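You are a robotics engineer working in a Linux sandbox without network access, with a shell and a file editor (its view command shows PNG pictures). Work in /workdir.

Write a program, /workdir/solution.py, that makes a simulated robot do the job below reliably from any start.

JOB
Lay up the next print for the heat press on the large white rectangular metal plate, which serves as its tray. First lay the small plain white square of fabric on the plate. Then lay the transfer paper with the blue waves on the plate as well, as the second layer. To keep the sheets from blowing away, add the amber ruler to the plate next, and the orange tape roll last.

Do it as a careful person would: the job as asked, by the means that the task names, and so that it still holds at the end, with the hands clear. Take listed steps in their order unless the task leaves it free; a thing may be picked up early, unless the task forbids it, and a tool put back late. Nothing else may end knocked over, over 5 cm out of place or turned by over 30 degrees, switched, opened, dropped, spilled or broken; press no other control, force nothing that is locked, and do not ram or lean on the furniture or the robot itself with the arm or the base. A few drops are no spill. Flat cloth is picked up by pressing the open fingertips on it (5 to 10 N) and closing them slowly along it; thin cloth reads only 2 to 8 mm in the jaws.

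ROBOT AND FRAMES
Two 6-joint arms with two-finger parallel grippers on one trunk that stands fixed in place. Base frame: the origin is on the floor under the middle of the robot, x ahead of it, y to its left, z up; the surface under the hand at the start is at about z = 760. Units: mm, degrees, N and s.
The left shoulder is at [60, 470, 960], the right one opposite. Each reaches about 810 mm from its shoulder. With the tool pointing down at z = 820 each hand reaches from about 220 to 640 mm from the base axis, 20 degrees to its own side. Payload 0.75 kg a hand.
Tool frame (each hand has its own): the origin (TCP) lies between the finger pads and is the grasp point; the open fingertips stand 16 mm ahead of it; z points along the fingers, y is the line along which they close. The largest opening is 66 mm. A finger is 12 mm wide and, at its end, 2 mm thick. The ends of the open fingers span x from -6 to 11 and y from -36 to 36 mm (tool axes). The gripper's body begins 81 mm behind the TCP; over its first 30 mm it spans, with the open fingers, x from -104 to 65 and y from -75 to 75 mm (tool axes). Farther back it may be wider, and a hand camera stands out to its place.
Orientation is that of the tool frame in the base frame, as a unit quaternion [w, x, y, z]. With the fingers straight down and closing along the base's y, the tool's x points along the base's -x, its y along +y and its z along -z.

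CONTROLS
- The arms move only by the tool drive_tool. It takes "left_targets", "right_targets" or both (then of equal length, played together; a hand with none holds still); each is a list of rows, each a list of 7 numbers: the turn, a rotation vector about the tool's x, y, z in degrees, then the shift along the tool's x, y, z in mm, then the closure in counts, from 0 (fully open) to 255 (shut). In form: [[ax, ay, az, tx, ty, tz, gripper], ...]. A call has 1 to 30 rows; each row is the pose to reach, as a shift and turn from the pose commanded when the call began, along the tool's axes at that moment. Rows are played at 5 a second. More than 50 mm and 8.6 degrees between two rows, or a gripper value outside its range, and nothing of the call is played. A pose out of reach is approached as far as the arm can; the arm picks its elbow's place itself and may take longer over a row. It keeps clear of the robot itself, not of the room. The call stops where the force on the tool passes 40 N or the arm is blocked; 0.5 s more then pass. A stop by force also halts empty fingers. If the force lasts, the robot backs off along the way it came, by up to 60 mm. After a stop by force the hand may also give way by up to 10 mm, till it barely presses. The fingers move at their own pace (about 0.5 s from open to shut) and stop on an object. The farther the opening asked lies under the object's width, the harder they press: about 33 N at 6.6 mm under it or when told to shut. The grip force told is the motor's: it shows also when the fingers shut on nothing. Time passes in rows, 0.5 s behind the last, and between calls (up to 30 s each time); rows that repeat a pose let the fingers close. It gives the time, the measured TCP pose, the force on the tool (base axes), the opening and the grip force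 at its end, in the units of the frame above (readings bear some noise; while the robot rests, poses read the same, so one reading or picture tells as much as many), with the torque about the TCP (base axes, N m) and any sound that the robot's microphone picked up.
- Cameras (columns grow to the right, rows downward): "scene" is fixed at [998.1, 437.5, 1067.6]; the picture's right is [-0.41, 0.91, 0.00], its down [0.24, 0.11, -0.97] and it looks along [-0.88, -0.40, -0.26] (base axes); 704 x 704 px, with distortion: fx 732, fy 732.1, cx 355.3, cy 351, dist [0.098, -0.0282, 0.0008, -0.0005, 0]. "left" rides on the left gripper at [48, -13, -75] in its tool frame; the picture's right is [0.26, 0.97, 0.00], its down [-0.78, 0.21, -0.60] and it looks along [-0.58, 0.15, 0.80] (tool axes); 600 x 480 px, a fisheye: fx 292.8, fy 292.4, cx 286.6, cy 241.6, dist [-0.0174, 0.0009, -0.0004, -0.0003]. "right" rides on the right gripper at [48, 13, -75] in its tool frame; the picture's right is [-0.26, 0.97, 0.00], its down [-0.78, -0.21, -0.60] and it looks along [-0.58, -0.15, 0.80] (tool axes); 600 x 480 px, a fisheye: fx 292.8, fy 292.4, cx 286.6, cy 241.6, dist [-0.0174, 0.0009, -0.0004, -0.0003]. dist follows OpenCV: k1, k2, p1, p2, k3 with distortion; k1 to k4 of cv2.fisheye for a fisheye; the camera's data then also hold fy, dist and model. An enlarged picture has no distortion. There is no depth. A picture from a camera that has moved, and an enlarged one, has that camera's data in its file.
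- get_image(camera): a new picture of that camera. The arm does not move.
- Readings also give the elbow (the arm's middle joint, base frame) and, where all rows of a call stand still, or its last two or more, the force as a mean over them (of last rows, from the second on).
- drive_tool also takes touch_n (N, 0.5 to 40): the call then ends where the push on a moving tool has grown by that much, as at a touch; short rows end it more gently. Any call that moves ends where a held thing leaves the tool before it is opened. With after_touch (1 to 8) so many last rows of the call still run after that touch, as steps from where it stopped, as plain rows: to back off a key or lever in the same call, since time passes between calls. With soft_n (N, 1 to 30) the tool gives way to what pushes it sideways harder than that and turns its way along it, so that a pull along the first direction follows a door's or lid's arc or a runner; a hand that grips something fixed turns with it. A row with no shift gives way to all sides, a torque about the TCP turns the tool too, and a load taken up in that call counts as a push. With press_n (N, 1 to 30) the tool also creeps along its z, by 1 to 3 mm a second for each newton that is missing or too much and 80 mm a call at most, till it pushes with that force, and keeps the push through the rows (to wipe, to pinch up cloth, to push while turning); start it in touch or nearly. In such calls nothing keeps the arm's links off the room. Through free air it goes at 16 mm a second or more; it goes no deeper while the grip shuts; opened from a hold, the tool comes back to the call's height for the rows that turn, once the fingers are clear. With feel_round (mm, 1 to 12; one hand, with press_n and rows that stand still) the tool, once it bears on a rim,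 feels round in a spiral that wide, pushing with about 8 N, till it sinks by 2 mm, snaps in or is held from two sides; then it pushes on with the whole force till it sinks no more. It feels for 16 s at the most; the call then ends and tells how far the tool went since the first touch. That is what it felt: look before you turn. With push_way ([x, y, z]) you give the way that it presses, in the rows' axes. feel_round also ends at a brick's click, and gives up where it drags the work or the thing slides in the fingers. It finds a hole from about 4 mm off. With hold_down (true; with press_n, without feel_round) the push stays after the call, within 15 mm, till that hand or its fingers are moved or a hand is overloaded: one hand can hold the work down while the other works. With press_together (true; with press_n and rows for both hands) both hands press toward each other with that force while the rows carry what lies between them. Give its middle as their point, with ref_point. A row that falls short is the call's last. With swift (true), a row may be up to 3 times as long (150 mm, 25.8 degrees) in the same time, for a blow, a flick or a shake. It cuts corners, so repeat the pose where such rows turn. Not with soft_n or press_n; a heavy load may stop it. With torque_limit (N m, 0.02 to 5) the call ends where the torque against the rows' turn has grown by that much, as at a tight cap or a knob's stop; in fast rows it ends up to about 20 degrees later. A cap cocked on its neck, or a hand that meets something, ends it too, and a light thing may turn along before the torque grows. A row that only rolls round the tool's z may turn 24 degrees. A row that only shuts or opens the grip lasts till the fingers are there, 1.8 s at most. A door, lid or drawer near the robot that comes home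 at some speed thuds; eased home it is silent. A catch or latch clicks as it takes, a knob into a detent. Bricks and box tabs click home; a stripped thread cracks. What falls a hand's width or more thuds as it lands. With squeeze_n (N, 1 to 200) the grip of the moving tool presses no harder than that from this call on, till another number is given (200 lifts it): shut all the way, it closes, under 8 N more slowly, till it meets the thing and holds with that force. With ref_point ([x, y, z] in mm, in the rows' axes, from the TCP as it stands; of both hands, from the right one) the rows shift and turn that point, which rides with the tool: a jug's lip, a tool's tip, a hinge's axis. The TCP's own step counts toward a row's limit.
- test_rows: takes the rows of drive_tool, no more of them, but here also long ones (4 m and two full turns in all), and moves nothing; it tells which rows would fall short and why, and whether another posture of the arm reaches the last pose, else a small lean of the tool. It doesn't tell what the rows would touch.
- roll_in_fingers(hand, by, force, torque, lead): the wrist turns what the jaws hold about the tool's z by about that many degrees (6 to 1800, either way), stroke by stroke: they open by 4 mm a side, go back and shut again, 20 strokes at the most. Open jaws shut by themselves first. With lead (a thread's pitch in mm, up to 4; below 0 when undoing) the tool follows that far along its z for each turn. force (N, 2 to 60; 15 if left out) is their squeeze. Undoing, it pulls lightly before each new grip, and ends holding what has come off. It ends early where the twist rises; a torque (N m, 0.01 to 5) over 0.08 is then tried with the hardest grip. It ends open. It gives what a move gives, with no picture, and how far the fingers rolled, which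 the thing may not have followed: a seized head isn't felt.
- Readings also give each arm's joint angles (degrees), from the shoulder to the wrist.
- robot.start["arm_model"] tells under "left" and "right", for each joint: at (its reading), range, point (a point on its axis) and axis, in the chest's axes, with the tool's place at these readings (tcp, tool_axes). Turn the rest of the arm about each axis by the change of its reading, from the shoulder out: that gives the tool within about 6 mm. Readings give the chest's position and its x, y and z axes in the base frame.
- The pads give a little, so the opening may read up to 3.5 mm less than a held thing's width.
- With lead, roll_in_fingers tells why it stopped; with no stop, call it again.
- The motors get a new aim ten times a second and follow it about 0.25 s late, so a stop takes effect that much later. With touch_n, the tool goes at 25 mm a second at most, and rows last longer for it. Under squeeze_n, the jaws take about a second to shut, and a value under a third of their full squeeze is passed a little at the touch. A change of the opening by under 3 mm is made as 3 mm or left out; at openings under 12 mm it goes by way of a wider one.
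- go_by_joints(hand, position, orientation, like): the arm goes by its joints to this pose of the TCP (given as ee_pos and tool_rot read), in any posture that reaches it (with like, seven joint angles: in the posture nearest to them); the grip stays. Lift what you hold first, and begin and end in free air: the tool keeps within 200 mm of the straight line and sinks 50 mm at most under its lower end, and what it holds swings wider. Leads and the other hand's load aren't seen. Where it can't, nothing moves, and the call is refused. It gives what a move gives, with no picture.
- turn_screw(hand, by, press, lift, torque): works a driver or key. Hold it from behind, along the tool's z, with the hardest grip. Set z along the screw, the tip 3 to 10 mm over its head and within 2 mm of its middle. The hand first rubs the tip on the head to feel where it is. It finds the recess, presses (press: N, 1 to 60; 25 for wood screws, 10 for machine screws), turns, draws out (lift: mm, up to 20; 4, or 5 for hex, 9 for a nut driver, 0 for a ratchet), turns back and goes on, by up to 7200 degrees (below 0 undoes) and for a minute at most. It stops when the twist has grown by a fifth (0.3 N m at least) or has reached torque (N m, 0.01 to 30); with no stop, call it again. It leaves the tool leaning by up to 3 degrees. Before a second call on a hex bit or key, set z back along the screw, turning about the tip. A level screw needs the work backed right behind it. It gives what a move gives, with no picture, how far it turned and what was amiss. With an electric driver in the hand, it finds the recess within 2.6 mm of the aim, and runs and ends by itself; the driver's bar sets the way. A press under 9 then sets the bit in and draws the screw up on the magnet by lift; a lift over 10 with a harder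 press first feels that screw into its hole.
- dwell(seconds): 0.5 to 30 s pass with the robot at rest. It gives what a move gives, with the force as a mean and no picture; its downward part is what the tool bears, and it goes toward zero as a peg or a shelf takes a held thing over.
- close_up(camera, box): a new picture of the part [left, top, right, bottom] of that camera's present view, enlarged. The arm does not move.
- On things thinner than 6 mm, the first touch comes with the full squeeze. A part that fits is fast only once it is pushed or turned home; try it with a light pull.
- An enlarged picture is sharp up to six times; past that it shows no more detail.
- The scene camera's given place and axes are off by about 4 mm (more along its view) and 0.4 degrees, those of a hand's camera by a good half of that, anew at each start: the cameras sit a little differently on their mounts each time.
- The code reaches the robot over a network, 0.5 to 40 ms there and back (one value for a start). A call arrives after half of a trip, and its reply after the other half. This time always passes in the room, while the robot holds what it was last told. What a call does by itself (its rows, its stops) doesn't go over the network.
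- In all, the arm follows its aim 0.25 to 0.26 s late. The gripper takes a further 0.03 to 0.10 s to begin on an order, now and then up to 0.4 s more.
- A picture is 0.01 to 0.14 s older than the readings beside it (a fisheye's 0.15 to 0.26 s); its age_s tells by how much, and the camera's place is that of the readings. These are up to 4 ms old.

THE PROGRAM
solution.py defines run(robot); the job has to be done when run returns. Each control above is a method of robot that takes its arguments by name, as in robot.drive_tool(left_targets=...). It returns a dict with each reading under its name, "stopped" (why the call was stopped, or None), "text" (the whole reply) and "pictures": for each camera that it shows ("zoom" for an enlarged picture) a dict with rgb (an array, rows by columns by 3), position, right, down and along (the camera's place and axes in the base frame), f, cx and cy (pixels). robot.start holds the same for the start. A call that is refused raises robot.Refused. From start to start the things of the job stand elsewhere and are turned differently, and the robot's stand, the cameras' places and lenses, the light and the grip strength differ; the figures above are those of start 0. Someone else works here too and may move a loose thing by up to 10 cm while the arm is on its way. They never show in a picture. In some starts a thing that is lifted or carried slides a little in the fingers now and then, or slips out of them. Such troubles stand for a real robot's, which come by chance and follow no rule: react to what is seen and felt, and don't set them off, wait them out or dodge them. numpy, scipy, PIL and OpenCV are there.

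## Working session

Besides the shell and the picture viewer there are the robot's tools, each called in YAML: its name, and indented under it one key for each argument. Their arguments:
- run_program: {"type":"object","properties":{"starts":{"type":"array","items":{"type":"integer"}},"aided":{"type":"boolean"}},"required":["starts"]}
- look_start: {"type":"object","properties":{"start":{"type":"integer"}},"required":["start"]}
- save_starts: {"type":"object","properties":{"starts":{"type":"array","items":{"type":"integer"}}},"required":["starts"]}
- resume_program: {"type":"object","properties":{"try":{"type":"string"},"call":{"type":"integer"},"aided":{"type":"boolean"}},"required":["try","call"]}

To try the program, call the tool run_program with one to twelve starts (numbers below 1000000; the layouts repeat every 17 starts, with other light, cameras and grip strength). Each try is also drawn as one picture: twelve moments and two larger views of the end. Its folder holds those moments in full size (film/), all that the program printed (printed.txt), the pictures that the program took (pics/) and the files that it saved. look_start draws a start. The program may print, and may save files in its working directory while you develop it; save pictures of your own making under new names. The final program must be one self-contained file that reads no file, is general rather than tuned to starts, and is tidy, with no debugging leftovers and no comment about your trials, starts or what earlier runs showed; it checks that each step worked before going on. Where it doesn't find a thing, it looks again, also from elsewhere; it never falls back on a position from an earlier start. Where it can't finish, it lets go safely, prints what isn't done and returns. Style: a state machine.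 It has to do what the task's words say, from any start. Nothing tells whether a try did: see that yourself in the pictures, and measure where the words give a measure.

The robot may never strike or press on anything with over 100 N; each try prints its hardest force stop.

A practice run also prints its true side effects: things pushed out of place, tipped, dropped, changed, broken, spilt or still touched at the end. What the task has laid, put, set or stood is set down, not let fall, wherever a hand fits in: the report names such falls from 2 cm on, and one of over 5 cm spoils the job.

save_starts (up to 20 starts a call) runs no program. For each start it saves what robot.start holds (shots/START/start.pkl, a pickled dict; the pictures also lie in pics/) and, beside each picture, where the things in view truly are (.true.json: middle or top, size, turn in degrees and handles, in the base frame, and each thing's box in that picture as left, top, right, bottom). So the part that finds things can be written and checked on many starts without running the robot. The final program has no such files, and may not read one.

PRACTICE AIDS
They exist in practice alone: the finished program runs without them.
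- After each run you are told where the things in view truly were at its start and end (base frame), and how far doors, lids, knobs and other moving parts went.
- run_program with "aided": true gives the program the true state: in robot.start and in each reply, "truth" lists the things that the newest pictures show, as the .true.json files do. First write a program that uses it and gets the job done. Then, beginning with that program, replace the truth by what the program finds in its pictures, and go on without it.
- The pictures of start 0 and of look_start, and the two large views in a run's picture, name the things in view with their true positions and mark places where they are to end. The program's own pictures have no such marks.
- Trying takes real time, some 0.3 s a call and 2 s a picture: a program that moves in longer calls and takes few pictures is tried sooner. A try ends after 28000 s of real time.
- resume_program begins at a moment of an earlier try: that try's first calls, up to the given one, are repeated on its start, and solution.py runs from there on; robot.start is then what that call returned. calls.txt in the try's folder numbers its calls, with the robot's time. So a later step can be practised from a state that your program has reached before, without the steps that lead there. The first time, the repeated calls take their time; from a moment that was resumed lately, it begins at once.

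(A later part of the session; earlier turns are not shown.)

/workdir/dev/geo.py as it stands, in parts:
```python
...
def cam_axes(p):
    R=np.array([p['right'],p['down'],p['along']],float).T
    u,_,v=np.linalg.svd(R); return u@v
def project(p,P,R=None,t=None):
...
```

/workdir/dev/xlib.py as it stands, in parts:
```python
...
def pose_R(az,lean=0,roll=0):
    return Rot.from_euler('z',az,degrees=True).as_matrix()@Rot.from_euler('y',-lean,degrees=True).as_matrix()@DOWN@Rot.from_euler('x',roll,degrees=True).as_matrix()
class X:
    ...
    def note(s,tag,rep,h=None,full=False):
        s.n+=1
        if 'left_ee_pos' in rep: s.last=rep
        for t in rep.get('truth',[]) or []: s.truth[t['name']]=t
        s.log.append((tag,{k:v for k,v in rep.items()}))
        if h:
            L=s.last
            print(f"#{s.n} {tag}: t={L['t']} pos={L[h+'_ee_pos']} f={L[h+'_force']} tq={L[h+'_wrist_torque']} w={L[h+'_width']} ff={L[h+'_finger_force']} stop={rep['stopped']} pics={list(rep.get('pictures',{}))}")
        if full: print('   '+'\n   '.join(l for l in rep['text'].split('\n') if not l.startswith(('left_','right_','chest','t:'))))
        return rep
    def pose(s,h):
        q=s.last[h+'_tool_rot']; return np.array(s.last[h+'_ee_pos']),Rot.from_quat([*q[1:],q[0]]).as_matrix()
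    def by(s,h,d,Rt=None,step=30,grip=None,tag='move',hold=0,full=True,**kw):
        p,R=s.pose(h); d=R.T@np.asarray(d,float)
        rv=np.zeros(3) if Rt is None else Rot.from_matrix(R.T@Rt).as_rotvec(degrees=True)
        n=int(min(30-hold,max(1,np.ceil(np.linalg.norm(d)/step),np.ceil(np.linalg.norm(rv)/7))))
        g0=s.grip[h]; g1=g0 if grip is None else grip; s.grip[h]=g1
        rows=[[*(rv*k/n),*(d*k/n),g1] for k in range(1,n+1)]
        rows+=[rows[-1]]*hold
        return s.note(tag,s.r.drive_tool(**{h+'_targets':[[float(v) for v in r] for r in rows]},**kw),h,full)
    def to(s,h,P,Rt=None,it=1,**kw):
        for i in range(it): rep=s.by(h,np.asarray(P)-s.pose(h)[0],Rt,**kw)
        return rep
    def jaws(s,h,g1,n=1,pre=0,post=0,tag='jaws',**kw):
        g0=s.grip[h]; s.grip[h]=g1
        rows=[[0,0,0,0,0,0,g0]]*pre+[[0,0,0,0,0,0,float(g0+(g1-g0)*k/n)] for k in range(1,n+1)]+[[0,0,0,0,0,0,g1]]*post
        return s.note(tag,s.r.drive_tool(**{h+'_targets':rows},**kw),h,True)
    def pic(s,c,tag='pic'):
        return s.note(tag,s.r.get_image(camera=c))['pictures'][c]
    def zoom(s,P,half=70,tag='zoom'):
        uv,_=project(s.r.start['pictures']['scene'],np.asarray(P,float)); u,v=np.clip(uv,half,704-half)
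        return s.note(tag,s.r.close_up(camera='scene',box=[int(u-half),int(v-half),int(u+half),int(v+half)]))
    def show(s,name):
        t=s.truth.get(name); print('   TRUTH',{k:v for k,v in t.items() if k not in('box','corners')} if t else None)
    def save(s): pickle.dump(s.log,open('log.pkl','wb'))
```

run_program:
  starts: [4]
  aided: true

```text
start 4: the program ran to its end; ended at 48 s after 46 calls; force stops 0; side effects: none; picture: runs/003_start4/film.png
truly, at the start (base frame, mm): blank fabric patch middle [440.0, -140.0, 761.0], its own corners [[397.0, -98.0, 761.0], [403.0, -188.0, 761.0], [483.0, -182.0, 761.0], [477.0, -92.0, 761.0]], 100% lying open; blank photo plate middle [339.0, 19.0, 761.0], turned 122.0 degrees; wave transfer middle [320.0, -140.0, 760.0], its own corners [[275.0, -86.0, 760.0], [266.0, -185.0, 760.0], [365.0, -194.0, 760.0], [374.0, -95.0, 760.0]], 100% lying open; amber ruler middle [416.0, 234.0, 761.0], turned -151.0 degrees; heat tape roll middle [255.0, 268.0, 766.0], turned 37.0 degrees; lint roller middle [523.0, 106.0, 786.0], turned -86.0 degrees; sticky roll middle [526.0, 52.0, 786.0], turned to 0.0 degrees (shut 0.0, open 360.0); flower transfer middle [570.0, 420.0, 760.0], its own corners [[515.0, 464.0, 760.0], [526.0, 365.0, 760.0], [625.0, 376.0, 760.0], [614.0, 475.0, 760.0]], 100% lying open
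truly, at the end (base frame, mm): blank fabric patch middle [439.0, -123.0, 761.0], its own corners [[397.0, -80.0, 761.0], [402.0, -169.0, 761.0], [481.0, -166.0, 761.0], [477.0, -76.0, 761.0]], 100% lying open; blank photo plate middle [338.0, 30.0, 761.0], turned 117.0 degrees; wave transfer middle [318.0, -122.0, 760.0], its own corners [[270.0, -71.0, 760.0], [266.0, -171.0, 760.0], [366.0, -174.0, 760.0], [370.0, -74.0, 760.0]], 100% lying open; amber ruler middle [416.0, 234.0, 761.0], turned -151.0 degrees; heat tape roll middle [255.0, 268.0, 766.0], turned 37.0 degrees; lint roller middle [523.0, 106.0, 786.0], turned -86.0 degrees; sticky roll middle [526.0, 52.0, 786.0], turned to 0.0 degrees (shut 0.0, open 360.0); flower transfer middle [570.0, 420.0, 760.0], its own corners [[515.0, 464.0, 760.0], [526.0, 365.0, 760.0], [625.0, 376.0, 760.0], [614.0, 475.0, 760.0]], 100% lying open
truly, parts that move: sticky roll turns from 0 (shut) to 360 (open) degrees: 0 at the start, 0 to 0 on the way, 0 at the end
nts allow a turn about the tool's z of: [120.0, -220.0]
   stopped in row 11 (right hand): the force on the tool changed by as much as was asked; the commanded pose now lies on the row's line, as far along as the tool got
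#30 press: t=32.9 pos=[320.7, -135.1, 777.5] f=[-4.3, -5.3, 14.7] tq=[-0.7, 0.37, 0.0] w=40.5 ff=1.0 stop=None pics=[]
   right joints allow a turn about the tool's z of: [120.0, -220.0]
#32 pinch: t=37.5 pos=[322.6, -134.1, 777.1] f=[-3.3, -6.3, 12.5] tq=[-0.08, 0.23, -0.02] w=0.0 ff=25.7 stop=None pics=[]
   right joints allow a turn about the tool's z of: [120.0, -220.0]
   TRUTH {'name': 'wave transfer', 'centre': [323.0, -116.0, 760.0], 'top_z': 760.0, 'own_corners': [[274.0, -64.0, 760.0], [271.0, -164.0, 760.0], [371.0, -168.0, 760.0], [374.0, -68.0, 760.0]], 'lies_open': 1.0}
#35 lift: t=39.3 pos=[315.7, -142.2, 793.7] f=[-0.7, -3.2, -8.4] tq=[0.36, -0.21, 0.04] w=0.0 ff=25.8 stop=None pics=[]
   right joints allow a turn about the tool's z of: [120.0, -220.0]
   TRUTH {'name': 'wave transfer', 'centre': [318.0, -122.0, 760.0], 'top_z': 760.0, 'own_corners': [[270.0, -71.0, 760.0], [266.0, -171.0, 760.0], [366.0, -174.0, 760.0], [370.0, -74.0, 760.0]], 'lies_open': 1.0}
#38 move: t=40.7 pos=[321.5, -243.3, 815.3] f=[9.4, 9.1, -3.9] tq=[-0.3, 0.29, 0.05] w=0.0 ff=25.9 stop=None pics=[]
   right joints allow a turn about the tool's z of: [130.0, -210.0]
#40 touch: t=42.1 pos=[324.5, -243.4, 814.9] f=[3.2, 2.1, -1.1] tq=[0.16, -0.08, -0.07] w=0.0 ff=25.8 stop=stopped in row 4 (right hand): the force on the tool changed by as much as was asked; the commanded pose now lies on the row's line, as far along as the tool got pics=[]
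   right joints allow a turn about the tool's z of: [130.0, -210.0]
   stopped in row 4 (right hand): the force on the tool changed by as much as was asked; the commanded pose now lies on the row's line, as far along as the tool got
#42 open: t=45.3 pos=[324.4, -243.5, 814.7] f=[2.7, 3.0, -0.3] tq=[-0.05, 0.16, -0.09] w=39.9 ff=0.0 stop=None pics=[]
   right joints allow a turn about the tool's z of: [130.0, -210.0]
#44 lift: t=47.9 pos=[320.7, -246.1, 895.5] f=[-0.7, -2.0, -9.6] tq=[0.32, -0.26, -0.01] w=39.9 ff=0.0 stop=None pics=[]
   right joints allow a turn about the tool's z of: [130.0, -210.0]
   TRUTH {'name': 'wave transfer', 'centre': [318.0, -122.0, 760.0], 'top_z': 760.0, 'own_corners': [[270.0, -71.0, 760.0], [266.0, -171.0, 760.0], [366.0, -174.0, 760.0], [370.0, -74.0, 760.0]], 'lies_open': 1.0}
```

```bash
cd /workdir; ls runs/003_start4 runs/003_start4/pics | head -70; grep -v "joints allow" runs/003_start4/printed.txt | cut -c1-260 | head -40
```

```text
runs/003_start4:
calls.txt
film
film.png
log.pkl
pics
printed.txt
solution.py

runs/003_start4/pics:
000_left.json
000_left.png
000_right.json
000_right.png
000_scene.json
000_scene.png
003_right.json
003_right.png
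005_right.json
005_right.png
009_right.json
009_right.png
012_right.json
012_right.png
013_zoom.json
013_zoom.png
015_right.json
015_right.png
016_zoom.json
016_zoom.png
018_right.json
018_right.png
020_zoom.json
020_zoom.png
023_right.json
023_right.png
025_right.json
025_right.png
026_zoom.json
026_zoom.png
029_right.json
029_right.png
032_right.json
032_right.png
035_right.json
035_right.png
038_right.json
038_right.png
039_zoom.json
039_zoom.png
041_right.json
041_right.png
042_zoom.json
042_zoom.png
044_right.json
044_right.png
046_zoom.json
046_zoom.png
049_right.json
049_right.png
051_right.json
051_right.png
052_zoom.json
052_zoom.png
['stopped', 'text', 't', 'left_ee_pos', 'left_tool_rot', 'left_force', 'left_wrist_torque', 'left_width', 'left_finger_force', 'left_joint angles', 'left_elbow', 'right_ee_pos', 'right_tool_rot', 'right_force', 'right_wrist_torque', 'right_width', 'right_finge
#1 move: t=1.8 pos=[437.9, -140.7, 875.0] f=[-12.6, -10.5, 0.9] tq=[-0.35, 0.26, -0.01] w=66.0 ff=0.0 stop=None pics=[]
#2 move: t=2.5 pos=[440.0, -139.3, 870.2] f=[-13.4, -10.7, 1.0] tq=[-0.37, 0.25, 0.06] w=66.0 ff=0.1 stop=None pics=[]
#4 move: t=3.7 pos=[444.4, -136.8, 807.2] f=[4.0, 2.2, 5.1] tq=[-0.21, 0.37, -0.01] w=39.9 ff=0.1 stop=None pics=[]
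#6 touch: t=6.6 pos=[444.3, -136.9, 777.9] f=[4.6, 5.5, 1.8] tq=[-0.17, 0.0, 0.02] w=40.2 ff=0.2 stop=stopped in row 12 (right hand): the force on the tool changed by as much as was asked; the commanded pose now lies on the row's line, as far along as the tool
   stopped in row 12 (right hand): the force on the tool changed by as much as was asked; the commanded pose now lies on the row's line, as far along as the tool got
#7 press: t=8.2 pos=[447.3, -134.3, 778.1] f=[-2.4, -2.7, 13.3] tq=[-0.61, 0.45, 0.0] w=40.2 ff=1.7 stop=None pics=[]
#9 pinch: t=14.4 pos=[449.3, -133.5, 777.3] f=[2.0, 1.2, 12.6] tq=[-0.26, 0.44, -0.04] w=0.0 ff=25.4 stop=None pics=[]
   TRUTH {'name': 'blank fabric patch', 'centre': [446.0, -117.0, 761.0], 'top_z': 761.0, 'own_corners': [[402.0, -76.0, 761.0], [411.0, -165.0, 761.0], [489.0, -158.0, 761.0], [481.0, -69.0, 761.0]], 'lies_open': 1.0}
#12 lift: t=16.0 pos=[440.7, -140.9, 786.9] f=[-1.6, -3.1, -8.7] tq=[0.27, -0.32, 0.02] w=0.0 ff=25.7 stop=None pics=[]
   TRUTH {'name': 'blank fabric patch', 'centre': [439.0, -123.0, 761.0], 'top_z': 761.0, 'own_corners': [[397.0, -80.0, 761.0], [402.0, -169.0, 761.0], [481.0, -166.0, 761.0], [477.0, -76.0, 761.0]], 'lies_open': 1.0}
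#15 move: t=17.4 pos=[440.9, -244.0, 816.3] f=[13.9, 9.2, -4.7] tq=[-0.26, 0.36, 0.02] w=0.0 ff=26.1 stop=None pics=[]
#17 touch: t=19.0 pos=[444.2, -243.8, 815.3] f=[7.8, 4.6, -0.2] tq=[-0.08, -0.01, 0.05] w=0.0 ff=26.0 stop=stopped in row 5 (right hand): the force on the tool changed by as much as was asked; the commanded pose now lies on the row's line, as far along as the 
   stopped in row 5 (right hand): the force on the tool changed by as much as was asked; the commanded pose now lies on the row's line, as far along as the tool got
#19 open: t=22.4 pos=[444.2, -243.9, 815.5] f=[-4.5, -2.2, -1.3] tq=[0.17, -0.43, 0.03] w=39.9 ff=0.0 stop=None pics=[]
#21 lift: t=24.8 pos=[440.5, -246.2, 893.1] f=[-2.6, -0.3, -8.6] tq=[0.24, -0.38, -0.01] w=39.9 ff=0.1 stop=None pics=[]
   TRUTH {'name': 'blank fabric patch', 'centre': [439.0, -123.0, 761.0], 'top_z': 761.0, 'own_corners': [[397.0, -80.0, 761.0], [402.0, -169.0, 761.0], [481.0, -166.0, 761.0], [477.0, -76.0, 761.0]], 'lies_open': 1.0}
#24 move: t=26.6 pos=[325.7, -139.3, 880.0] f=[5.9, 8.3, 0.9] tq=[-0.35, 0.32, -0.03] w=66.0 ff=0.0 stop=None pics=[]
#25 move: t=27.4 pos=[321.2, -139.3, 874.7] f=[4.9, 6.2, 2.9] tq=[-0.41, 0.2, 0.07] w=66.0 ff=0.0 stop=None pics=[]
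#27 move: t=28.5 pos=[319.4, -137.5, 804.5] f=[2.4, 4.4, 4.6] tq=[-0.36, 0.2, 0.01] w=39.9 ff=0.1 stop=None pics=[]
#29 touch: t=31.3 pos=[319.2, -137.1, 777.5] f=[-3.0, -3.1, 0.3] tq=[0.23, -0.35, 0.01] w=39.9 ff=0.1 stop=stopped in row 11 (right hand): the force on the tool changed by as much as was asked; the commanded pose now lies on the row's line, as far along as the
   stopped in row 11 (right hand): the force on the tool changed by as much as was asked; the commanded pose now lies on the row's line, as far along as the tool got
#30 press: t=32.9 pos=[320.7, -135.1, 777.5] f=[-4.3, -5.3, 14.7] tq=[-0.7, 0.37, 0.0] w=40.5 ff=1.0 stop=None pics=[]
#32 pinch: t=37.5 pos=[322.6, -134.1, 777.1] f=[-3.3, -6.3, 12.5] tq=[-0.08, 0.23, -0.02] w=0.0 ff=25.7 stop=None pics=[]
   TRUTH {'name': 'wave transfer', 'centre': [323.0, -116.0, 760.0], 'top_z': 760.0, 'own_corners': [[274.0, -64.0, 760.0], [271.0, -164.0, 760.0], [371.0, -168.0, 760.0], [374.0, -68.0, 760.0]], 'lies_open': 1.0}
#35 lift: t=39.3 pos=[315.7, -142.2, 793.7] f=[-0.7, -3.2, -8.4] tq=[0.36, -0.21, 0.04] w=0.0 ff=25.8 stop=None pics=[]
   TRUTH {'name': 'wave transfer', 'centre': [318.0, -122.0, 760.0], 'top_z': 760.0, 'own_corners': [[270.0, -71.0, 760.0], [266.0, -171.0, 760.0], [366.0, -174.0, 760.0], [370.0, -74.0, 760.0]], 'lies_open': 1.0}
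#38 move: t=40.7 pos=[321.5, -243.3, 815.3] f=[9.4, 9.1, -3.9] tq=[-0.3, 0.29, 0.05] w=0.0 ff=25.9 stop=None pics=[]
#40 touch: t=42.1 pos=[324.5, -243.4, 814.9] f=[3.2, 2.1, -1.1] tq=[0.16, -0.08, -0.07] w=0.0 ff=25.8 stop=stopped in row 4 (right hand): the force on the tool changed by as much as was asked; the commanded pose now lies on the row's line, as far along as the 
   stopped in row 4 (right hand): the force on the tool changed by as much as was asked; the commanded pose now lies on the row's line, as far along as the tool got
#42 open: t=45.3 pos=[324.4, -243.5, 814.7] f=[2.7, 3.0, -0.3] tq=[-0.05, 0.16, -0.09] w=39.9 ff=0.0 stop=None pics=[]
#44 lift: t=47.9 pos=[320.7, -246.1, 895.5] f=[-0.7, -2.0, -9.6] tq=[0.32, -0.26, -0.01] w=39.9 ff=0.0 stop=None pics=[]
   TRUTH {'name': 'wave transfer', 'centre': [318.0, -122.0, 760.0], 'top_z': 760.0, 'own_corners': [[270.0, -71.0, 760.0], [266.0, -171.0, 760.0], [366.0, -174.0, 760.0], [370.0, -74.0, 760.0]], 'lies_open': 1.0}
```

View /workdir/runs/003_start4/film.png

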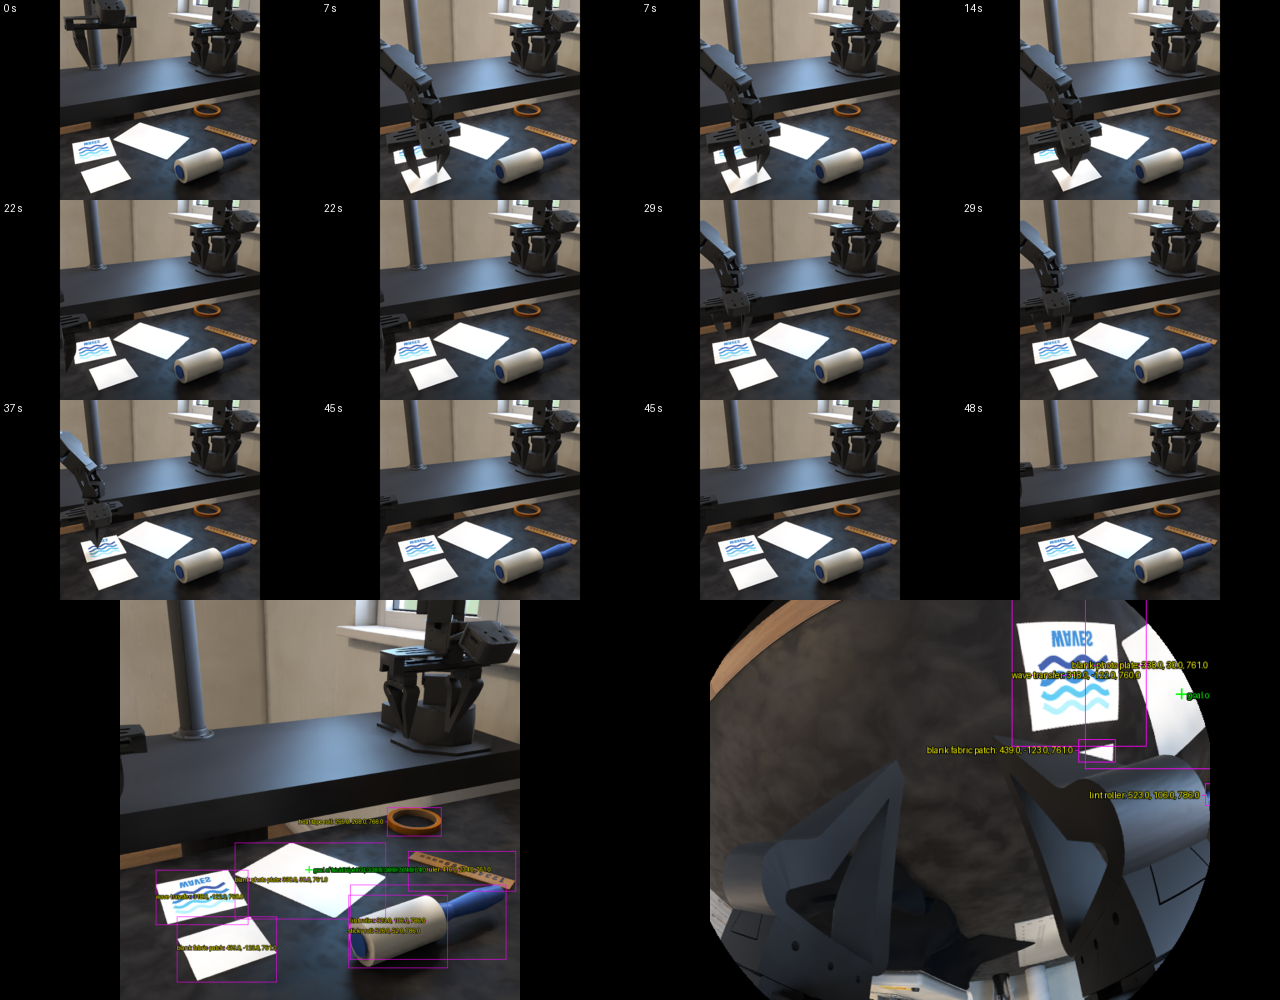

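```bash
cd /workdir; cat > dev/mont.py <<'E'
import sys,glob
from PIL import Image,ImageDraw
# mont.py run cols w name...
run=sys.argv[1]; cols=int(sys.argv[2]); w=int(sys.argv[3]); fs=[]
for n in sys.argv[4:]: fs+=sorted(glob.glob(f'{run}/pics/{n}*.png'))
ims=[Image.open(f).convert('RGB') for f in fs]
hh=int(w*0.8)
W=Image.new('RGB',(cols*w,-(-len(ims)//cols)*hh))
for i,(f,im) in enumerate(zip(fs,ims)):
    im.thumbnail((w,hh)) if im.width>=w or im.height>=hh else None
    ImageDraw.Draw(im).text((3,3),f.split('/')[-1],fill=(255,255,0)); W.paste(im,((i%cols)*w,(i//cols)*hh))
W.save('dev/m.png')
E
python3 dev/mont.py runs/003_start4 3 500 005 009 012 013 035 039
```

```text
(no output)
```

View /workdir/dev/m.png

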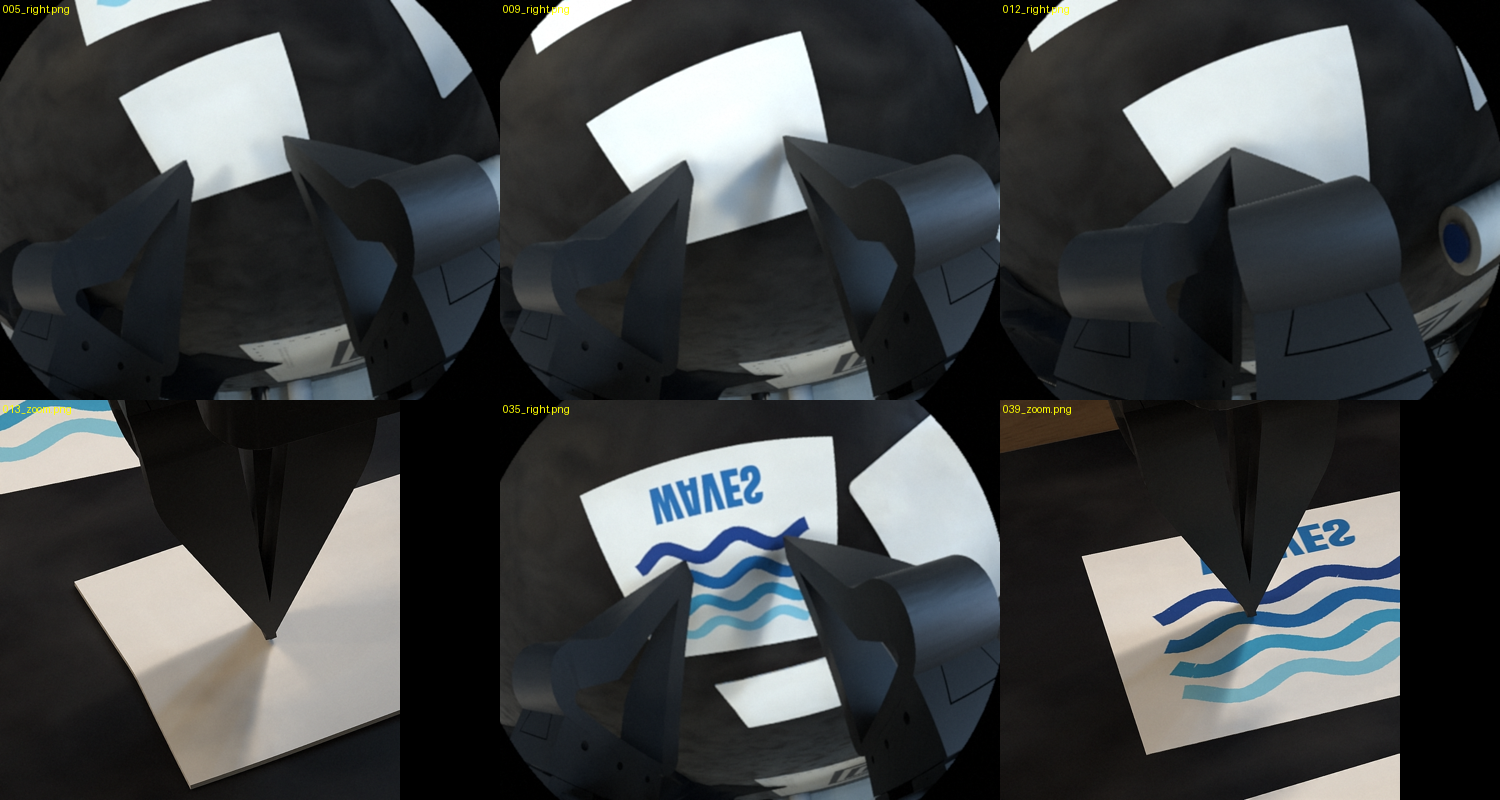

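```bash
cd /workdir; cat > dev/fit0.py <<'E'
from scipy.optimize import least_squares
from scipy.ndimage import map_coordinates
def rect_pts(x,y,yaw,w,h,z,step=4,trim=5):
    P=[];N=[]
    for (nx,ny,L,D) in [(1,0,h,w),(-1,0,h,w),(0,1,w,h),(0,-1,w,h)]:
        s=np.arange(-L/2+trim,L/2-trim+.01,step)
        P.append(np.c_[nx*D/2+abs(ny)*s,ny*D/2+abs(nx)*s]); N.append(np.tile([nx,ny],(len(s),1)))
    P=np.vstack(P);N=np.vstack(N); c,s=np.cos(yaw),np.sin(yaw); M=np.array([[c,s],[-s,c]])
    return np.c_[P@M+[x,y],np.full(len(P),z)],np.c_[N@M,np.zeros(len(P))]
def finger_mask(p,tp,tR,width):
    m=np.zeros(p['rgb'].shape[:2],np.uint8)
    for sg in (-1,1):
        g=width/2
        pts=[(x,sg*(g+y),z) for x,y,z in [(-8,-1.5,18),(8,-1.5,18),(-8,4,18),(8,4,18),(-16,-1.5,-35),(18,-1.5,-35),(-16,26,-35),(18,26,-35),(-22,-1.5,-85),(22,-1.5,-85),(-22,30,-85),(22,30,-85)]]
        pts=np.array(pts,float); k=np.linspace(0,1,8)[:,None,None,None]
        pts=(pts[None,:,None]*k+pts[None,None]*(1-k)).reshape(-1,3)
        uv,_=project(p,pts@tR.T+tp)
        cv2.fillConvexPoly(m,cv2.convexHull(np.round(uv).astype(np.int32)),1)
    return m
def truth_rects(truth,names):
    out=[]
    for n in names:
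        t=truth[n]
        if 'own_corners' in t:
            c=np.array(t['own_corners']); e=c[1]-c[0]+c[2]-c[3]; w,h=(90,80) if 'fabric' in n else (100,100)
            out.append([*c.mean(0)[:2],np.arctan2(e[1],e[0]),w,h,761.3 if 'fabric' in n else 760.5])
        else: out.append([*t['centre'][:2],np.radians(t['yaw']),*t['size'][:2],t['foot_top_z'][1]])
    return out
def fit_view(p,rep,h,rects,dbg=None):
    q=rep[h+'_tool_rot']; tR=Rot.from_quat([*q[1:],q[0]]).as_matrix(); tp=np.array(rep[h+'_ee_pos'])
    g=p['rgb'].astype('f')[...,0]; g=cv2.GaussianBlur(g,(0,0),.7)
    fm=finger_mask(p,tp,tR,rep[h+'_width']); Hh,Ww=g.shape
    R0=cam_axes(p); t0=np.asarray(p['position'],float)
    def cam(v):
        D=Rot.from_rotvec(np.radians([v[0],v[1],v[2]])).as_matrix(); return D@R0,tp+D@(t0-tp)+v[3:6]
    n=len(rects); v=np.zeros(7+3*n)
    def model(v):
        PN=[rect_pts(r[0]+v[7+3*i],r[1]+v[8+3*i],r[2]+np.radians(v[9+3*i]),*r[3:]) for i,r in enumerate(rects)]
        return np.vstack([a for a,b in PN]),np.vstack([b for a,b in PN])
    for rng in (28,20,12,6,3):
        R,t=cam(v); P,N=model(v); uv,ok=project(p,P,R,t); T=np.cross(N,[0,0,1.])
        tu=project(p,P+T,R,t)[0]-uv; nu=np.c_[tu[:,1],-tu[:,0]]; nu/=np.linalg.norm(nu,axis=1)[:,None]
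        nu*=np.sign(((project(p,P+N,R,t)[0]-uv)*nu).sum(1))[:,None]
        s=np.arange(-rng-2,rng+2.01,.5); S=uv[:,None]+s[None,:,None]*nu[:,None]
        prof=map_coordinates(g,[S[...,1],S[...,0]],order=1,cval=np.nan)
        hid=map_coordinates(fm,[S[...,1],S[...,0]],order=0,cval=1)>0
        hid|=np.hypot(S[...,0]-p['cx'],S[...,1]-p['cy'])>315
        d=prof[:,:-4]-prof[:,4:]; d[hid[:,:-4]|hid[:,4:]]=0; d=np.nan_to_num(d); ss=s[2:-2]
        k=np.clip((d*np.exp(-.5*(ss/rng)**2)).argmax(1),3,len(ss)-4); i=np.arange(len(k))
        w=np.maximum(d[i[:,None],k[:,None]+np.arange(-3,4)],0)**2; off=(w*ss[k[:,None]+np.arange(-3,4)]).sum(1)/(w.sum(1)+1e-9)
        good=ok&(d[i,k]>25)&~hid[:,len(s)//2]; E=uv+off[:,None]*nu
        if good.sum()<10: return None
        def res(v):
            R,t=cam(v); u=project(p,model(v)[0][good],R,t)[0]; r=((E[good]-u)*nu[good]).sum(1)-v[6]
            c=rng/8; r=np.sign(r)*np.sqrt(c*c*np.log1p((r/c)**2))/.4
            return np.r_[r,v[:3]/5,v[3:6]/10,(v[6]-.3)/.2,v[7:]/.5]
        v=least_squares(res,v).x
    R,t=cam(v); r=((E[good]-project(p,model(v)[0][good],R,t)[0])*nu[good]).sum(1)-v[6]
    D=Rot.from_rotvec(np.radians(v[:3])).as_matrix()
    if dbg is not None:
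        im=p['rgb'].copy(); im[fm>0,0]//=2; im[fm>0,1]+=20
        for e in E[good]: cv2.circle(im,(int(round(e[0])),int(round(e[1]))),1,(255,0,0),-1)
        dbg.append(im)
    return dict(v=v,n=good.sum(),rms=np.median(abs(r)),R=D@tR,p=tp+v[3:6])
E
cat > dev/an1.py <<'E'
import sys,pickle,json
exec(open('dev/geo.py').read()); exec(open('dev/fit0.py').read())
np.set_printoptions(precision=1,suppress=True,linewidth=200)
log=pickle.load(open(sys.argv[1]+'/log.pkl','rb')); truth={}; dbg=[]
for i,(tag,rep) in enumerate(log):
    for t in rep.get('truth') or []: truth[t['name']]=t
    for h in ('left','right'):
        if h in rep.get('pictures',{}):
            if 'left_ee_pos' not in rep: rep={**last,**rep}
            names=[n for n in ['blank fabric patch','wave transfer','blank photo plate','amber ruler','flower transfer'] if n in truth and truth[n].get('lies_open',1)>.97]
            f=fit_view(rep['pictures'][h],rep,h,truth_rects(truth,names),dbg)
            if f: print(i+1,h,np.array(rep[h+'_ee_pos']),'Fz',rep[h+'_force'][2],'drot',f['v'][:3],'dpos',f['v'][3:6],'bias %.2f n %d med %.2f'%(f['v'][6],f['n'],f['rms']),'true roll %.1f lean %.1f'%(np.degrees(np.arcsin(f['R'][2,1])),np.degrees(np.arcsin(-f['R'][2,0]))))
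    if 'left_ee_pos' in rep: last=rep
dbg=dbg[:6]; cv2.imwrite('dev/m.png',np.vstack([np.hstack(dbg[:3]),np.hstack(dbg[3:6])])[...,::-1])
E
python3 dev/an1.py runs/003_start4; python3 -c "
import pickle
l=pickle.load(open('/workdir/runs/003_start4/log.pkl','rb')); print(l[2][1].keys()); print(l[2][1]['text']); print(l[6][1]['text'])"
```

```text
3 right [ 440.  -139.3  870.2] Fz 1.0 drot [ 0.7 -1.1 -0.5] dpos [ 1.2  2.8 -1.9] bias 0.31 n 152 med 0.08 true roll 1.0 lean 1.1
5 right [ 444.4 -136.8  807.2] Fz 5.1 drot [ 0.9 -1.2 -0.5] dpos [1.5 2.9 5.2] bias 0.32 n 111 med 0.08 true roll 1.5 lean 1.9
8 right [ 447.3 -134.3  778.1] Fz 13.3 drot [ 0.9 -1.1 -0.5] dpos [ 1.1  2.6 -2.7] bias 0.31 n 75 med 0.10 true roll 2.4 lean 2.8
10 right [ 449.3 -133.5  777.3] Fz 12.6 drot [ 0.3 -2.8 -0.6] dpos [ 0.6  2.8 -0.7] bias 0.37 n 68 med 0.14 true roll 2.1 lean 4.9
13 right [ 440.7 -140.9  786.9] Fz -8.7 drot [ 0.8 -2.  -0.6] dpos [ 1.2  2.6 -4.5] bias 0.36 n 80 med 0.07 true roll 0.5 lean 1.5
16 right [ 440.9 -244.   816.3] Fz -4.7 drot [ 0.5 -1.4 -0.5] dpos [ 1.2 13.3 -4.9] bias 0.36 n 76 med 0.12 true roll 0.8 lean 1.3
20 right [ 444.2 -243.9  815.5] Fz -1.3 drot [ 0.5 -1.4 -0.7] dpos [ 1.5  1.8 -2.2] bias 0.34 n 69 med 0.10 true roll 1.5 lean 2.3
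22 right [ 440.5 -246.2  893.1] Fz -8.6 drot [ 0.5 -1.6 -0.8] dpos [ 0.7  1.8 -5.9] bias 0.43 n 116 med 0.09 true roll 0.7 lean 1.1
26 right [ 321.2 -139.3  874.7] Fz 2.9 drot [ 1.  -1.  -0.5] dpos [ 3.   3.4 -0. ] bias 0.46 n 254 med 0.06 true roll 1.3 lean 2.1
28 right [ 319.4 -137.5  804.5] Fz 4.6 drot [ 1.  -1.1 -0.5] dpos [1.3 3.4 7.9] bias 0.48 n 154 med 0.05 true roll 1.5 lean 1.4
31 right [ 320.7 -135.1  777.5] Fz 14.7 drot [ 1.2 -1.  -0.4] dpos [ 0.5  2.8 -2.1] bias 0.52 n 132 med 0.06 true roll 2.3 lean 1.7
33 right [ 322.6 -134.1  777.1] Fz 12.5 drot [ 1.  -1.  -0.5] dpos [ 0.6  3.3 -2.4] bias 0.27 n 128 med 0.08 true roll 2.4 lean 2.0
36 right [ 315.7 -142.2  793.7] Fz -8.4 drot [ 1.1 -1.1 -0.5] dpos [ 1.1  3.3 -4.1] bias 0.31 n 132 med 0.08 true roll 0.4 lean 0.4
39 right [ 321.5 -243.3  815.3] Fz -3.9 drot [ 0.6 -1.1 -0.2] dpos [ 1.3 13.6 -3.5] bias 0.45 n 170 med 0.07 true roll 0.8 lean 0.6
43 right [ 324.4 -243.5  814.7] Fz -0.3 drot [ 0.6 -1.1 -0.7] dpos [ 1.   2.8 -2.1] bias 0.32 n 98 med 0.11 true roll 1.6 lean 1.6
45 right [ 320.7 -246.1  895.5] Fz -9.6 drot [ 0.7 -1.3 -0.5] dpos [ 1.6  2.5 -5.3] bias 0.39 n 175 med 0.06 true roll 0.7 lean 0.6
dict_keys(['stopped', 'text', 'taken', 'truth', 'pictures'])
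taken
t: 8.2
left_ee_pos: [372.7, 188.9, 973.9]
left_tool_rot: [-0.006, 0.0, 1.0, 0.004]
left_force: [-1.0, -1.5, -0.1]
left_mean force: [-0.28, -0.46, -0.03]
left_wrist_torque: [0.02, -0.1, 0.02]
left_width: 66.0
left_finger_force: 0.0
left_joint angles: [41.9, 13.9, 0.0, 88.2, 0.2, 78.7, 41.8]
left_elbow: [157.0, 383.0, 1237.0]
right_ee_pos: [447.3, -134.3, 778.1]
right_tool_rot: [0.015, 0.004, 1.0, 0.013]
right_force: [-2.4, -2.7, 13.3]
right_mean force: [0.82, 0.86, 8.07]
right_wrist_torque: [-0.61, 0.45, 0.0]
right_width: 40.2
right_finger_force: 1.7
right_joint angles: [40.9, 43.6, 0.0, 78.3, 0.0, 55.9, 41.3]
right_elbow: [249.0, -306.1, 1136.2]
right joints allow a turn about the tool's z of: [130.0, -210.0]
chest position: [-0.3, -0.1, 960.1]
chest axes: [[1.0, 0.0, 0.0002], [0.0, 1.0, 0.0], [-0.0002, 0.0, 1.0]]
```

View /workdir/dev/m.png

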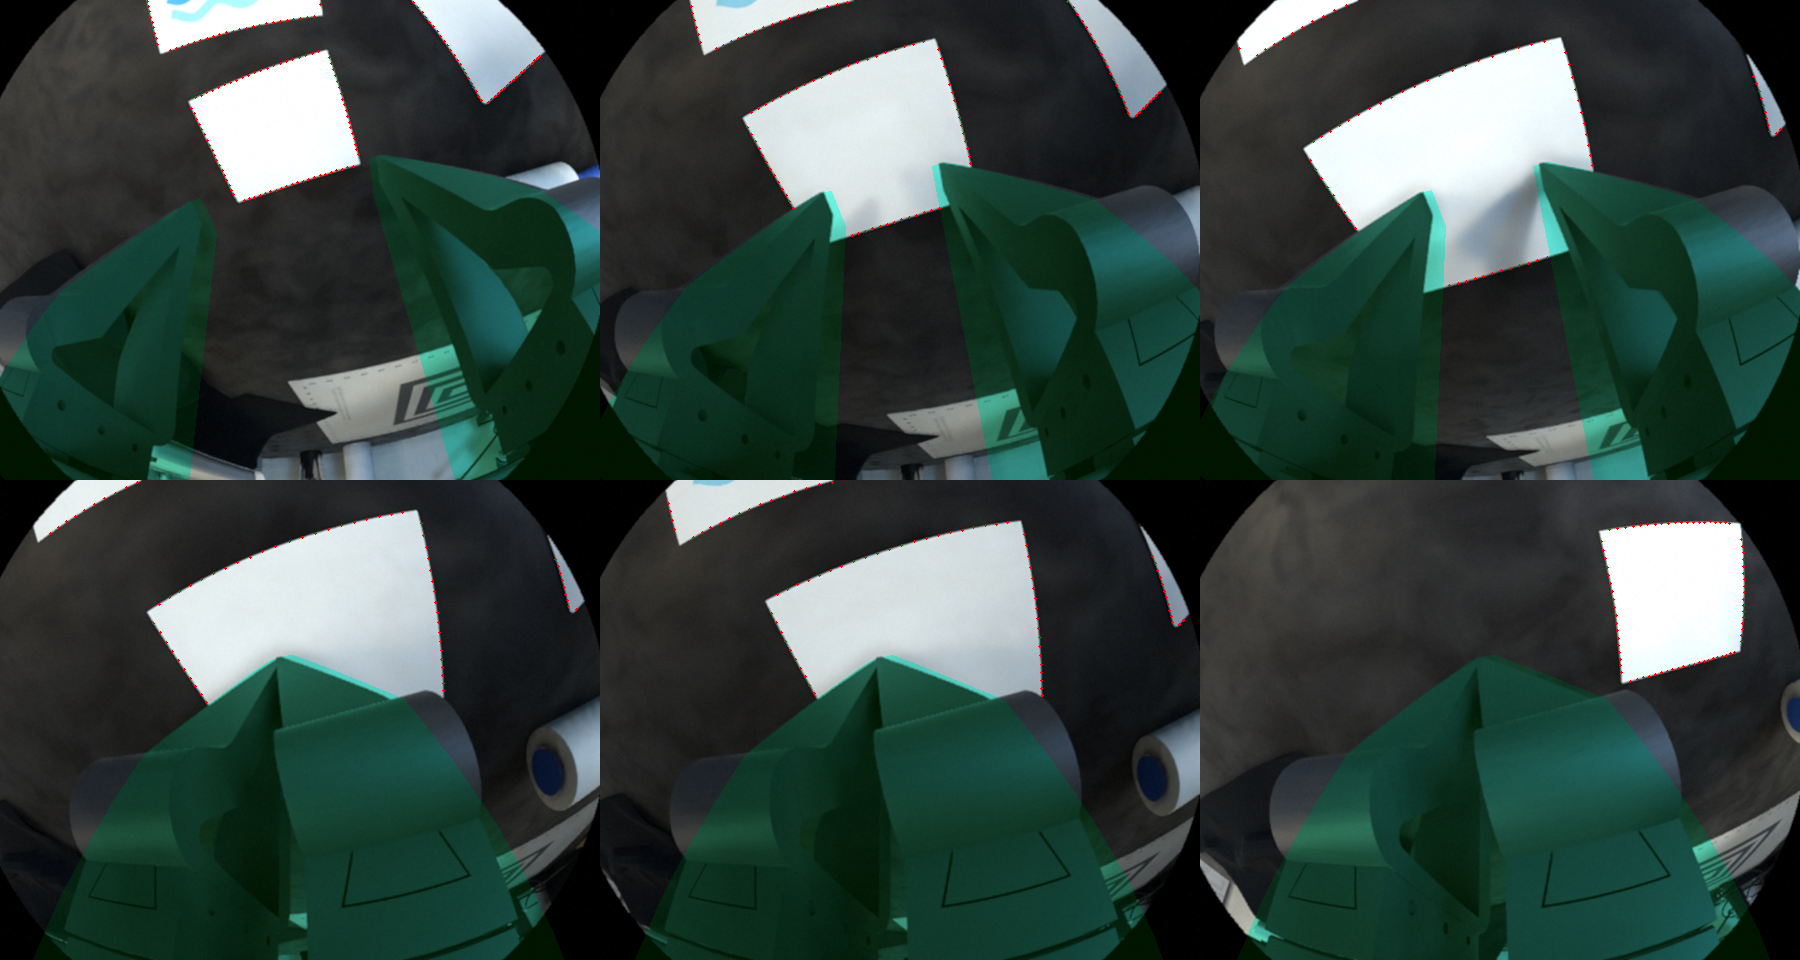

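```bash
cd /workdir; cat >> dev/xlib.py <<'E'
SH={'left':np.array([60,470.]),'right':np.array([60,-470.])}
def radial(h,P): d=np.asarray(P)[:2]-SH[h]; return np.degrees(np.arctan2(d[1],d[0]))
def see(x,h,names=None):
    p=x.pic(h); truth=x.truth
    names=[n for n in ['blank fabric patch','wave transfer','blank photo plate','amber ruler','flower transfer'] if n in truth and truth[n].get('lies_open',1)>.97]
    f=fit_view(p,x.last,h,truth_rects(truth,names))
    if f:
        f['roll']=np.degrees(np.arcsin(f['R'][2,1])); f['lean']=np.degrees(np.arcsin(-f['R'][2,0]))
        print('   SEE',np.round(f['p'],1),'drot',np.round(f['v'][:3],1),'dpos',np.round(f['v'][3:6],1),'n',f['n'],'roll %.2f lean %.2f'%(f['roll'],f['lean']))
    return f
def servo(x,h,P,R,**kw):
    f=see(x,h); p,Rm=x.pose(h)
    return x.by(h,np.asarray(P)-f['p'],R@f['R'].T@Rm,hold=2,**kw)
E
sed -i "s/if full: print.*/if full and h+'_mean force' in rep: print('      mean',rep[h+'_mean force'])/; s/stop={rep\['stopped'\]} pics={list(rep.get('pictures',{}))}/stop={(rep['stopped'] or '')[:60]}/" dev/xlib.py
cat > dev/e2.py <<'E'
def run(robot):
    x=X(robot); h='right'
    for name in ['blank fabric patch','wave transfer']:
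      for g0,press in [(60,7),(0,12)]:
        c=np.array(x.truth[name]['centre']); 
        R=pose_R(radial(h,c))
        x.to(h,c+[0,0,90],R,it=1,grip=g0,hold=3)
        servo(x,h,c+[0,0,30],R); servo(x,h,c+[0,0,22],R); see(x,h)
        x.jaws(h,g0,n=12,press_n=press,tag='press'); f=see(x,h)
        x.jaws(h,255,n=20,post=3,press_n=press,tag='pinch'); x.pic(h); x.zoom(c); x.show(name)
        x.by(h,[0,0,60],step=8,tag='lift',hold=2); x.pic(h); x.zoom(c+[0,0,20]); x.show(name)
        if x.truth[name]['top_z']>775:
            x.to(h,c+[0,0,20],step=8,hold=2,tag='down'); x.zoom(c)
            x.jaws(h,g0,n=10,tag='open'); x.pic(h)
            x.by(h,[0,0,90],step=10,tag='lift'); x.pic(h); x.zoom(c); x.show(name)
    x.save()
E
cat dev/geo.py dev/fit0.py dev/xlib.py dev/e2.py > solution.py
```

```text
(no output)
```

run_program:
  starts: [0]
  aided: true

```text
start 0: the program ran to its end; ended at 98 s after 70 calls; force stops 0; side effects: none; picture: runs/004_start0/film.png
truly, at the start (base frame, mm): blank fabric patch middle [440.0, -140.0, 761.0], its own corners [[397.0, -98.0, 761.0], [403.0, -188.0, 761.0], [483.0, -182.0, 761.0], [477.0, -92.0, 761.0]], 100% lying open; blank photo plate middle [339.0, 118.0, 761.0], turned 104.0 degrees; wave transfer middle [320.0, -140.0, 760.0], its own corners [[275.0, -86.0, 760.0], [266.0, -186.0, 760.0], [365.0, -194.0, 760.0], [374.0, -95.0, 760.0]], 100% lying open; amber ruler middle [454.0, 289.0, 761.0], turned 92.0 degrees; heat tape roll middle [335.0, 309.0, 766.0], turned -4.0 degrees; flower transfer middle [570.0, 420.0, 760.0], its own corners [[515.0, 464.0, 760.0], [526.0, 365.0, 760.0], [625.0, 375.0, 760.0], [615.0, 475.0, 760.0]], 100% lying open; lint roller middle [523.0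, 204.0, 786.0], turned -86.0 degrees; sticky roll middle [526.0, 150.0, 786.0], turned to 0.0 degrees (shut 0.0, open 360.0)
truly, at the end (base frame, mm): blank fabric patch middle [452.0, -143.0, 772.0], its own corners [[408.0, -138.0, 764.0], [444.0, -181.0, 761.0], [463.0, -170.0, 762.0], [476.0, -98.0, 762.0]], 57% lying open; blank photo plate middle [339.0, 118.0, 761.0], turned 104.0 degrees; wave transfer middle [351.0, -187.0, 761.0], its own corners [[306.0, -132.0, 760.0], [296.0, -232.0, 762.0], [395.0, -242.0, 760.0], [406.0, -143.0, 760.0]], 100% lying open; amber ruler middle [454.0, 289.0, 761.0], turned 92.0 degrees; heat tape roll middle [335.0, 309.0, 766.0], turned -4.0 degrees; flower transfer middle [570.0, 420.0, 760.0], its own corners [[515.0, 464.0, 760.0], [526.0, 365.0, 760.0], [625.0, 375.0, 760.0], [615.0, 475.0, 760.0]], 100% lying open; lint roller middle [523.0, 204.0, 786.0], turned -86.0 degrees; sticky roll middle [526.0, 150.0, 786.0], turned to 0.0 degrees (shut 0.0, open 360.0)
truly, parts that move: sticky roll turns from 0 (shut) to 360 (open) degrees: 0 at the start, 0 to 0 on the way, 0 at the end
    mean [-0.18, -0.9, 11.98]
   SEE [ 320.4 -138.7  776.8] drot [-0.2  1.5  1.2] dpos [ 0.3 -2.4 -0.3] n 74 roll -0.01 lean 0.68
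#51 pinch: t=76.6 pos=[319.7, -134.7, 777.1] f=[-1.9, -1.8, 13.4] tq=[-0.21, 0.14, 0.03] w=0.0 ff=26.2 stop=
      mean [-3.36, -1.48, 12.59]
   TRUTH {'name': 'wave transfer', 'centre': [339.0, -152.0, 760.0], 'top_z': 763.0, 'own_corners': [[295.0, -97.0, 760.0], [283.0, -196.0, 763.0], [383.0, -208.0, 760.0], [394.0, -108.0, 760.0]], 'lies_open': 1.0}
#54 lift: t=79.2 pos=[314.5, -144.5, 813.2] f=[1.0, -0.1, -9.0] tq=[0.28, -0.21, -0.02] w=0.0 ff=25.7 stop=
      mean [0.52, 0.07, -9.49]
   TRUTH {'name': 'wave transfer', 'centre': [333.0, -161.0, 761.0], 'top_z': 765.0, 'own_corners': [[289.0, -106.0, 765.0], [278.0, -205.0, 761.0], [377.0, -216.0, 760.0], [388.0, -116.0, 760.0]], 'lies_open': 1.0}
#57 move: t=80.8 pos=[330.4, -159.1, 849.7] f=[0.2, 1.5, -9.9] tq=[0.14, -0.27, 0.02] w=65.9 ff=0.1 stop=
      mean [0.25, 1.09, -9.2]
   SEE [ 329.8 -161.   849.2] drot [0.2 1.5 1.2] dpos [-0.6 -1.9 -0.5] n 131 roll 1.41 lean -0.90
#59 move: t=82.5 pos=[342.3, -152.7, 813.1] f=[2.3, 1.2, 6.7] tq=[-0.27, 0.27, -0.02] w=65.9 ff=0.1 stop=
      mean [2.18, 1.4, 5.66]
   SEE [ 344.8 -153.9  812.9] drot [-0.6  3.7  2.7] dpos [ 2.5 -1.2 -0.2] n 116 roll 1.33 lean 0.54
#61 move: t=84.6 pos=[331.1, -159.9, 783.3] f=[2.7, 0.5, 6.3] tq=[-0.24, 0.28, -0.04] w=65.9 ff=0.1 stop=
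      mean [2.37, 1.48, 5.95]
   SEE [ 331.2 -162.4  782.7] drot [-0.   1.3  1. ] dpos [ 0.1 -2.5 -0.6] n 72 roll -1.52 lean 1.81
#63 press: t=88.0 pos=[332.9, -157.8, 778.4] f=[-1.5, -3.3, 18.2] tq=[0.3, 0.6, 0.08] w=65.8 ff=0.0 stop=
      mean [-2.31, -3.68, 16.23]
   SEE [ 333.1 -159.1  779.2] drot [-2.5  1.7  1.2] dpos [ 0.2 -1.3  0.8] n 78 roll -2.81 lean 0.79
#65 pinch: t=94.9 pos=[333.5, -155.5, 777.5] f=[-5.3, -4.5, 17.4] tq=[0.01, 0.03, -0.02] w=0.0 ff=19.2 stop=
      mean [-4.17, -1.77, 16.67]
   TRUTH {'name': 'wave transfer', 'centre': [359.0, -178.0, 761.0], 'top_z': 763.0, 'own_corners': [[315.0, -122.0, 760.0], [303.0, -221.0, 760.0], [402.0, -233.0, 760.0], [414.0, -134.0, 762.0]], 'lies_open': 1.0}
#68 lift: t=97.5 pos=[326.2, -166.0, 809.8] f=[-0.5, -0.6, -9.3] tq=[0.29, -0.24, 0.05] w=0.0 ff=19.7 stop=
      mean [-0.4, -0.24, -9.62]
   TRUTH {'name': 'wave transfer', 'centre': [351.0, -187.0, 761.0], 'top_z': 764.0, 'own_corners': [[306.0, -132.0, 760.0], [296.0, -232.0, 762.0], [395.0, -242.0, 760.0], [406.0, -143.0, 760.0]], 'lies_open': 1.0}
```

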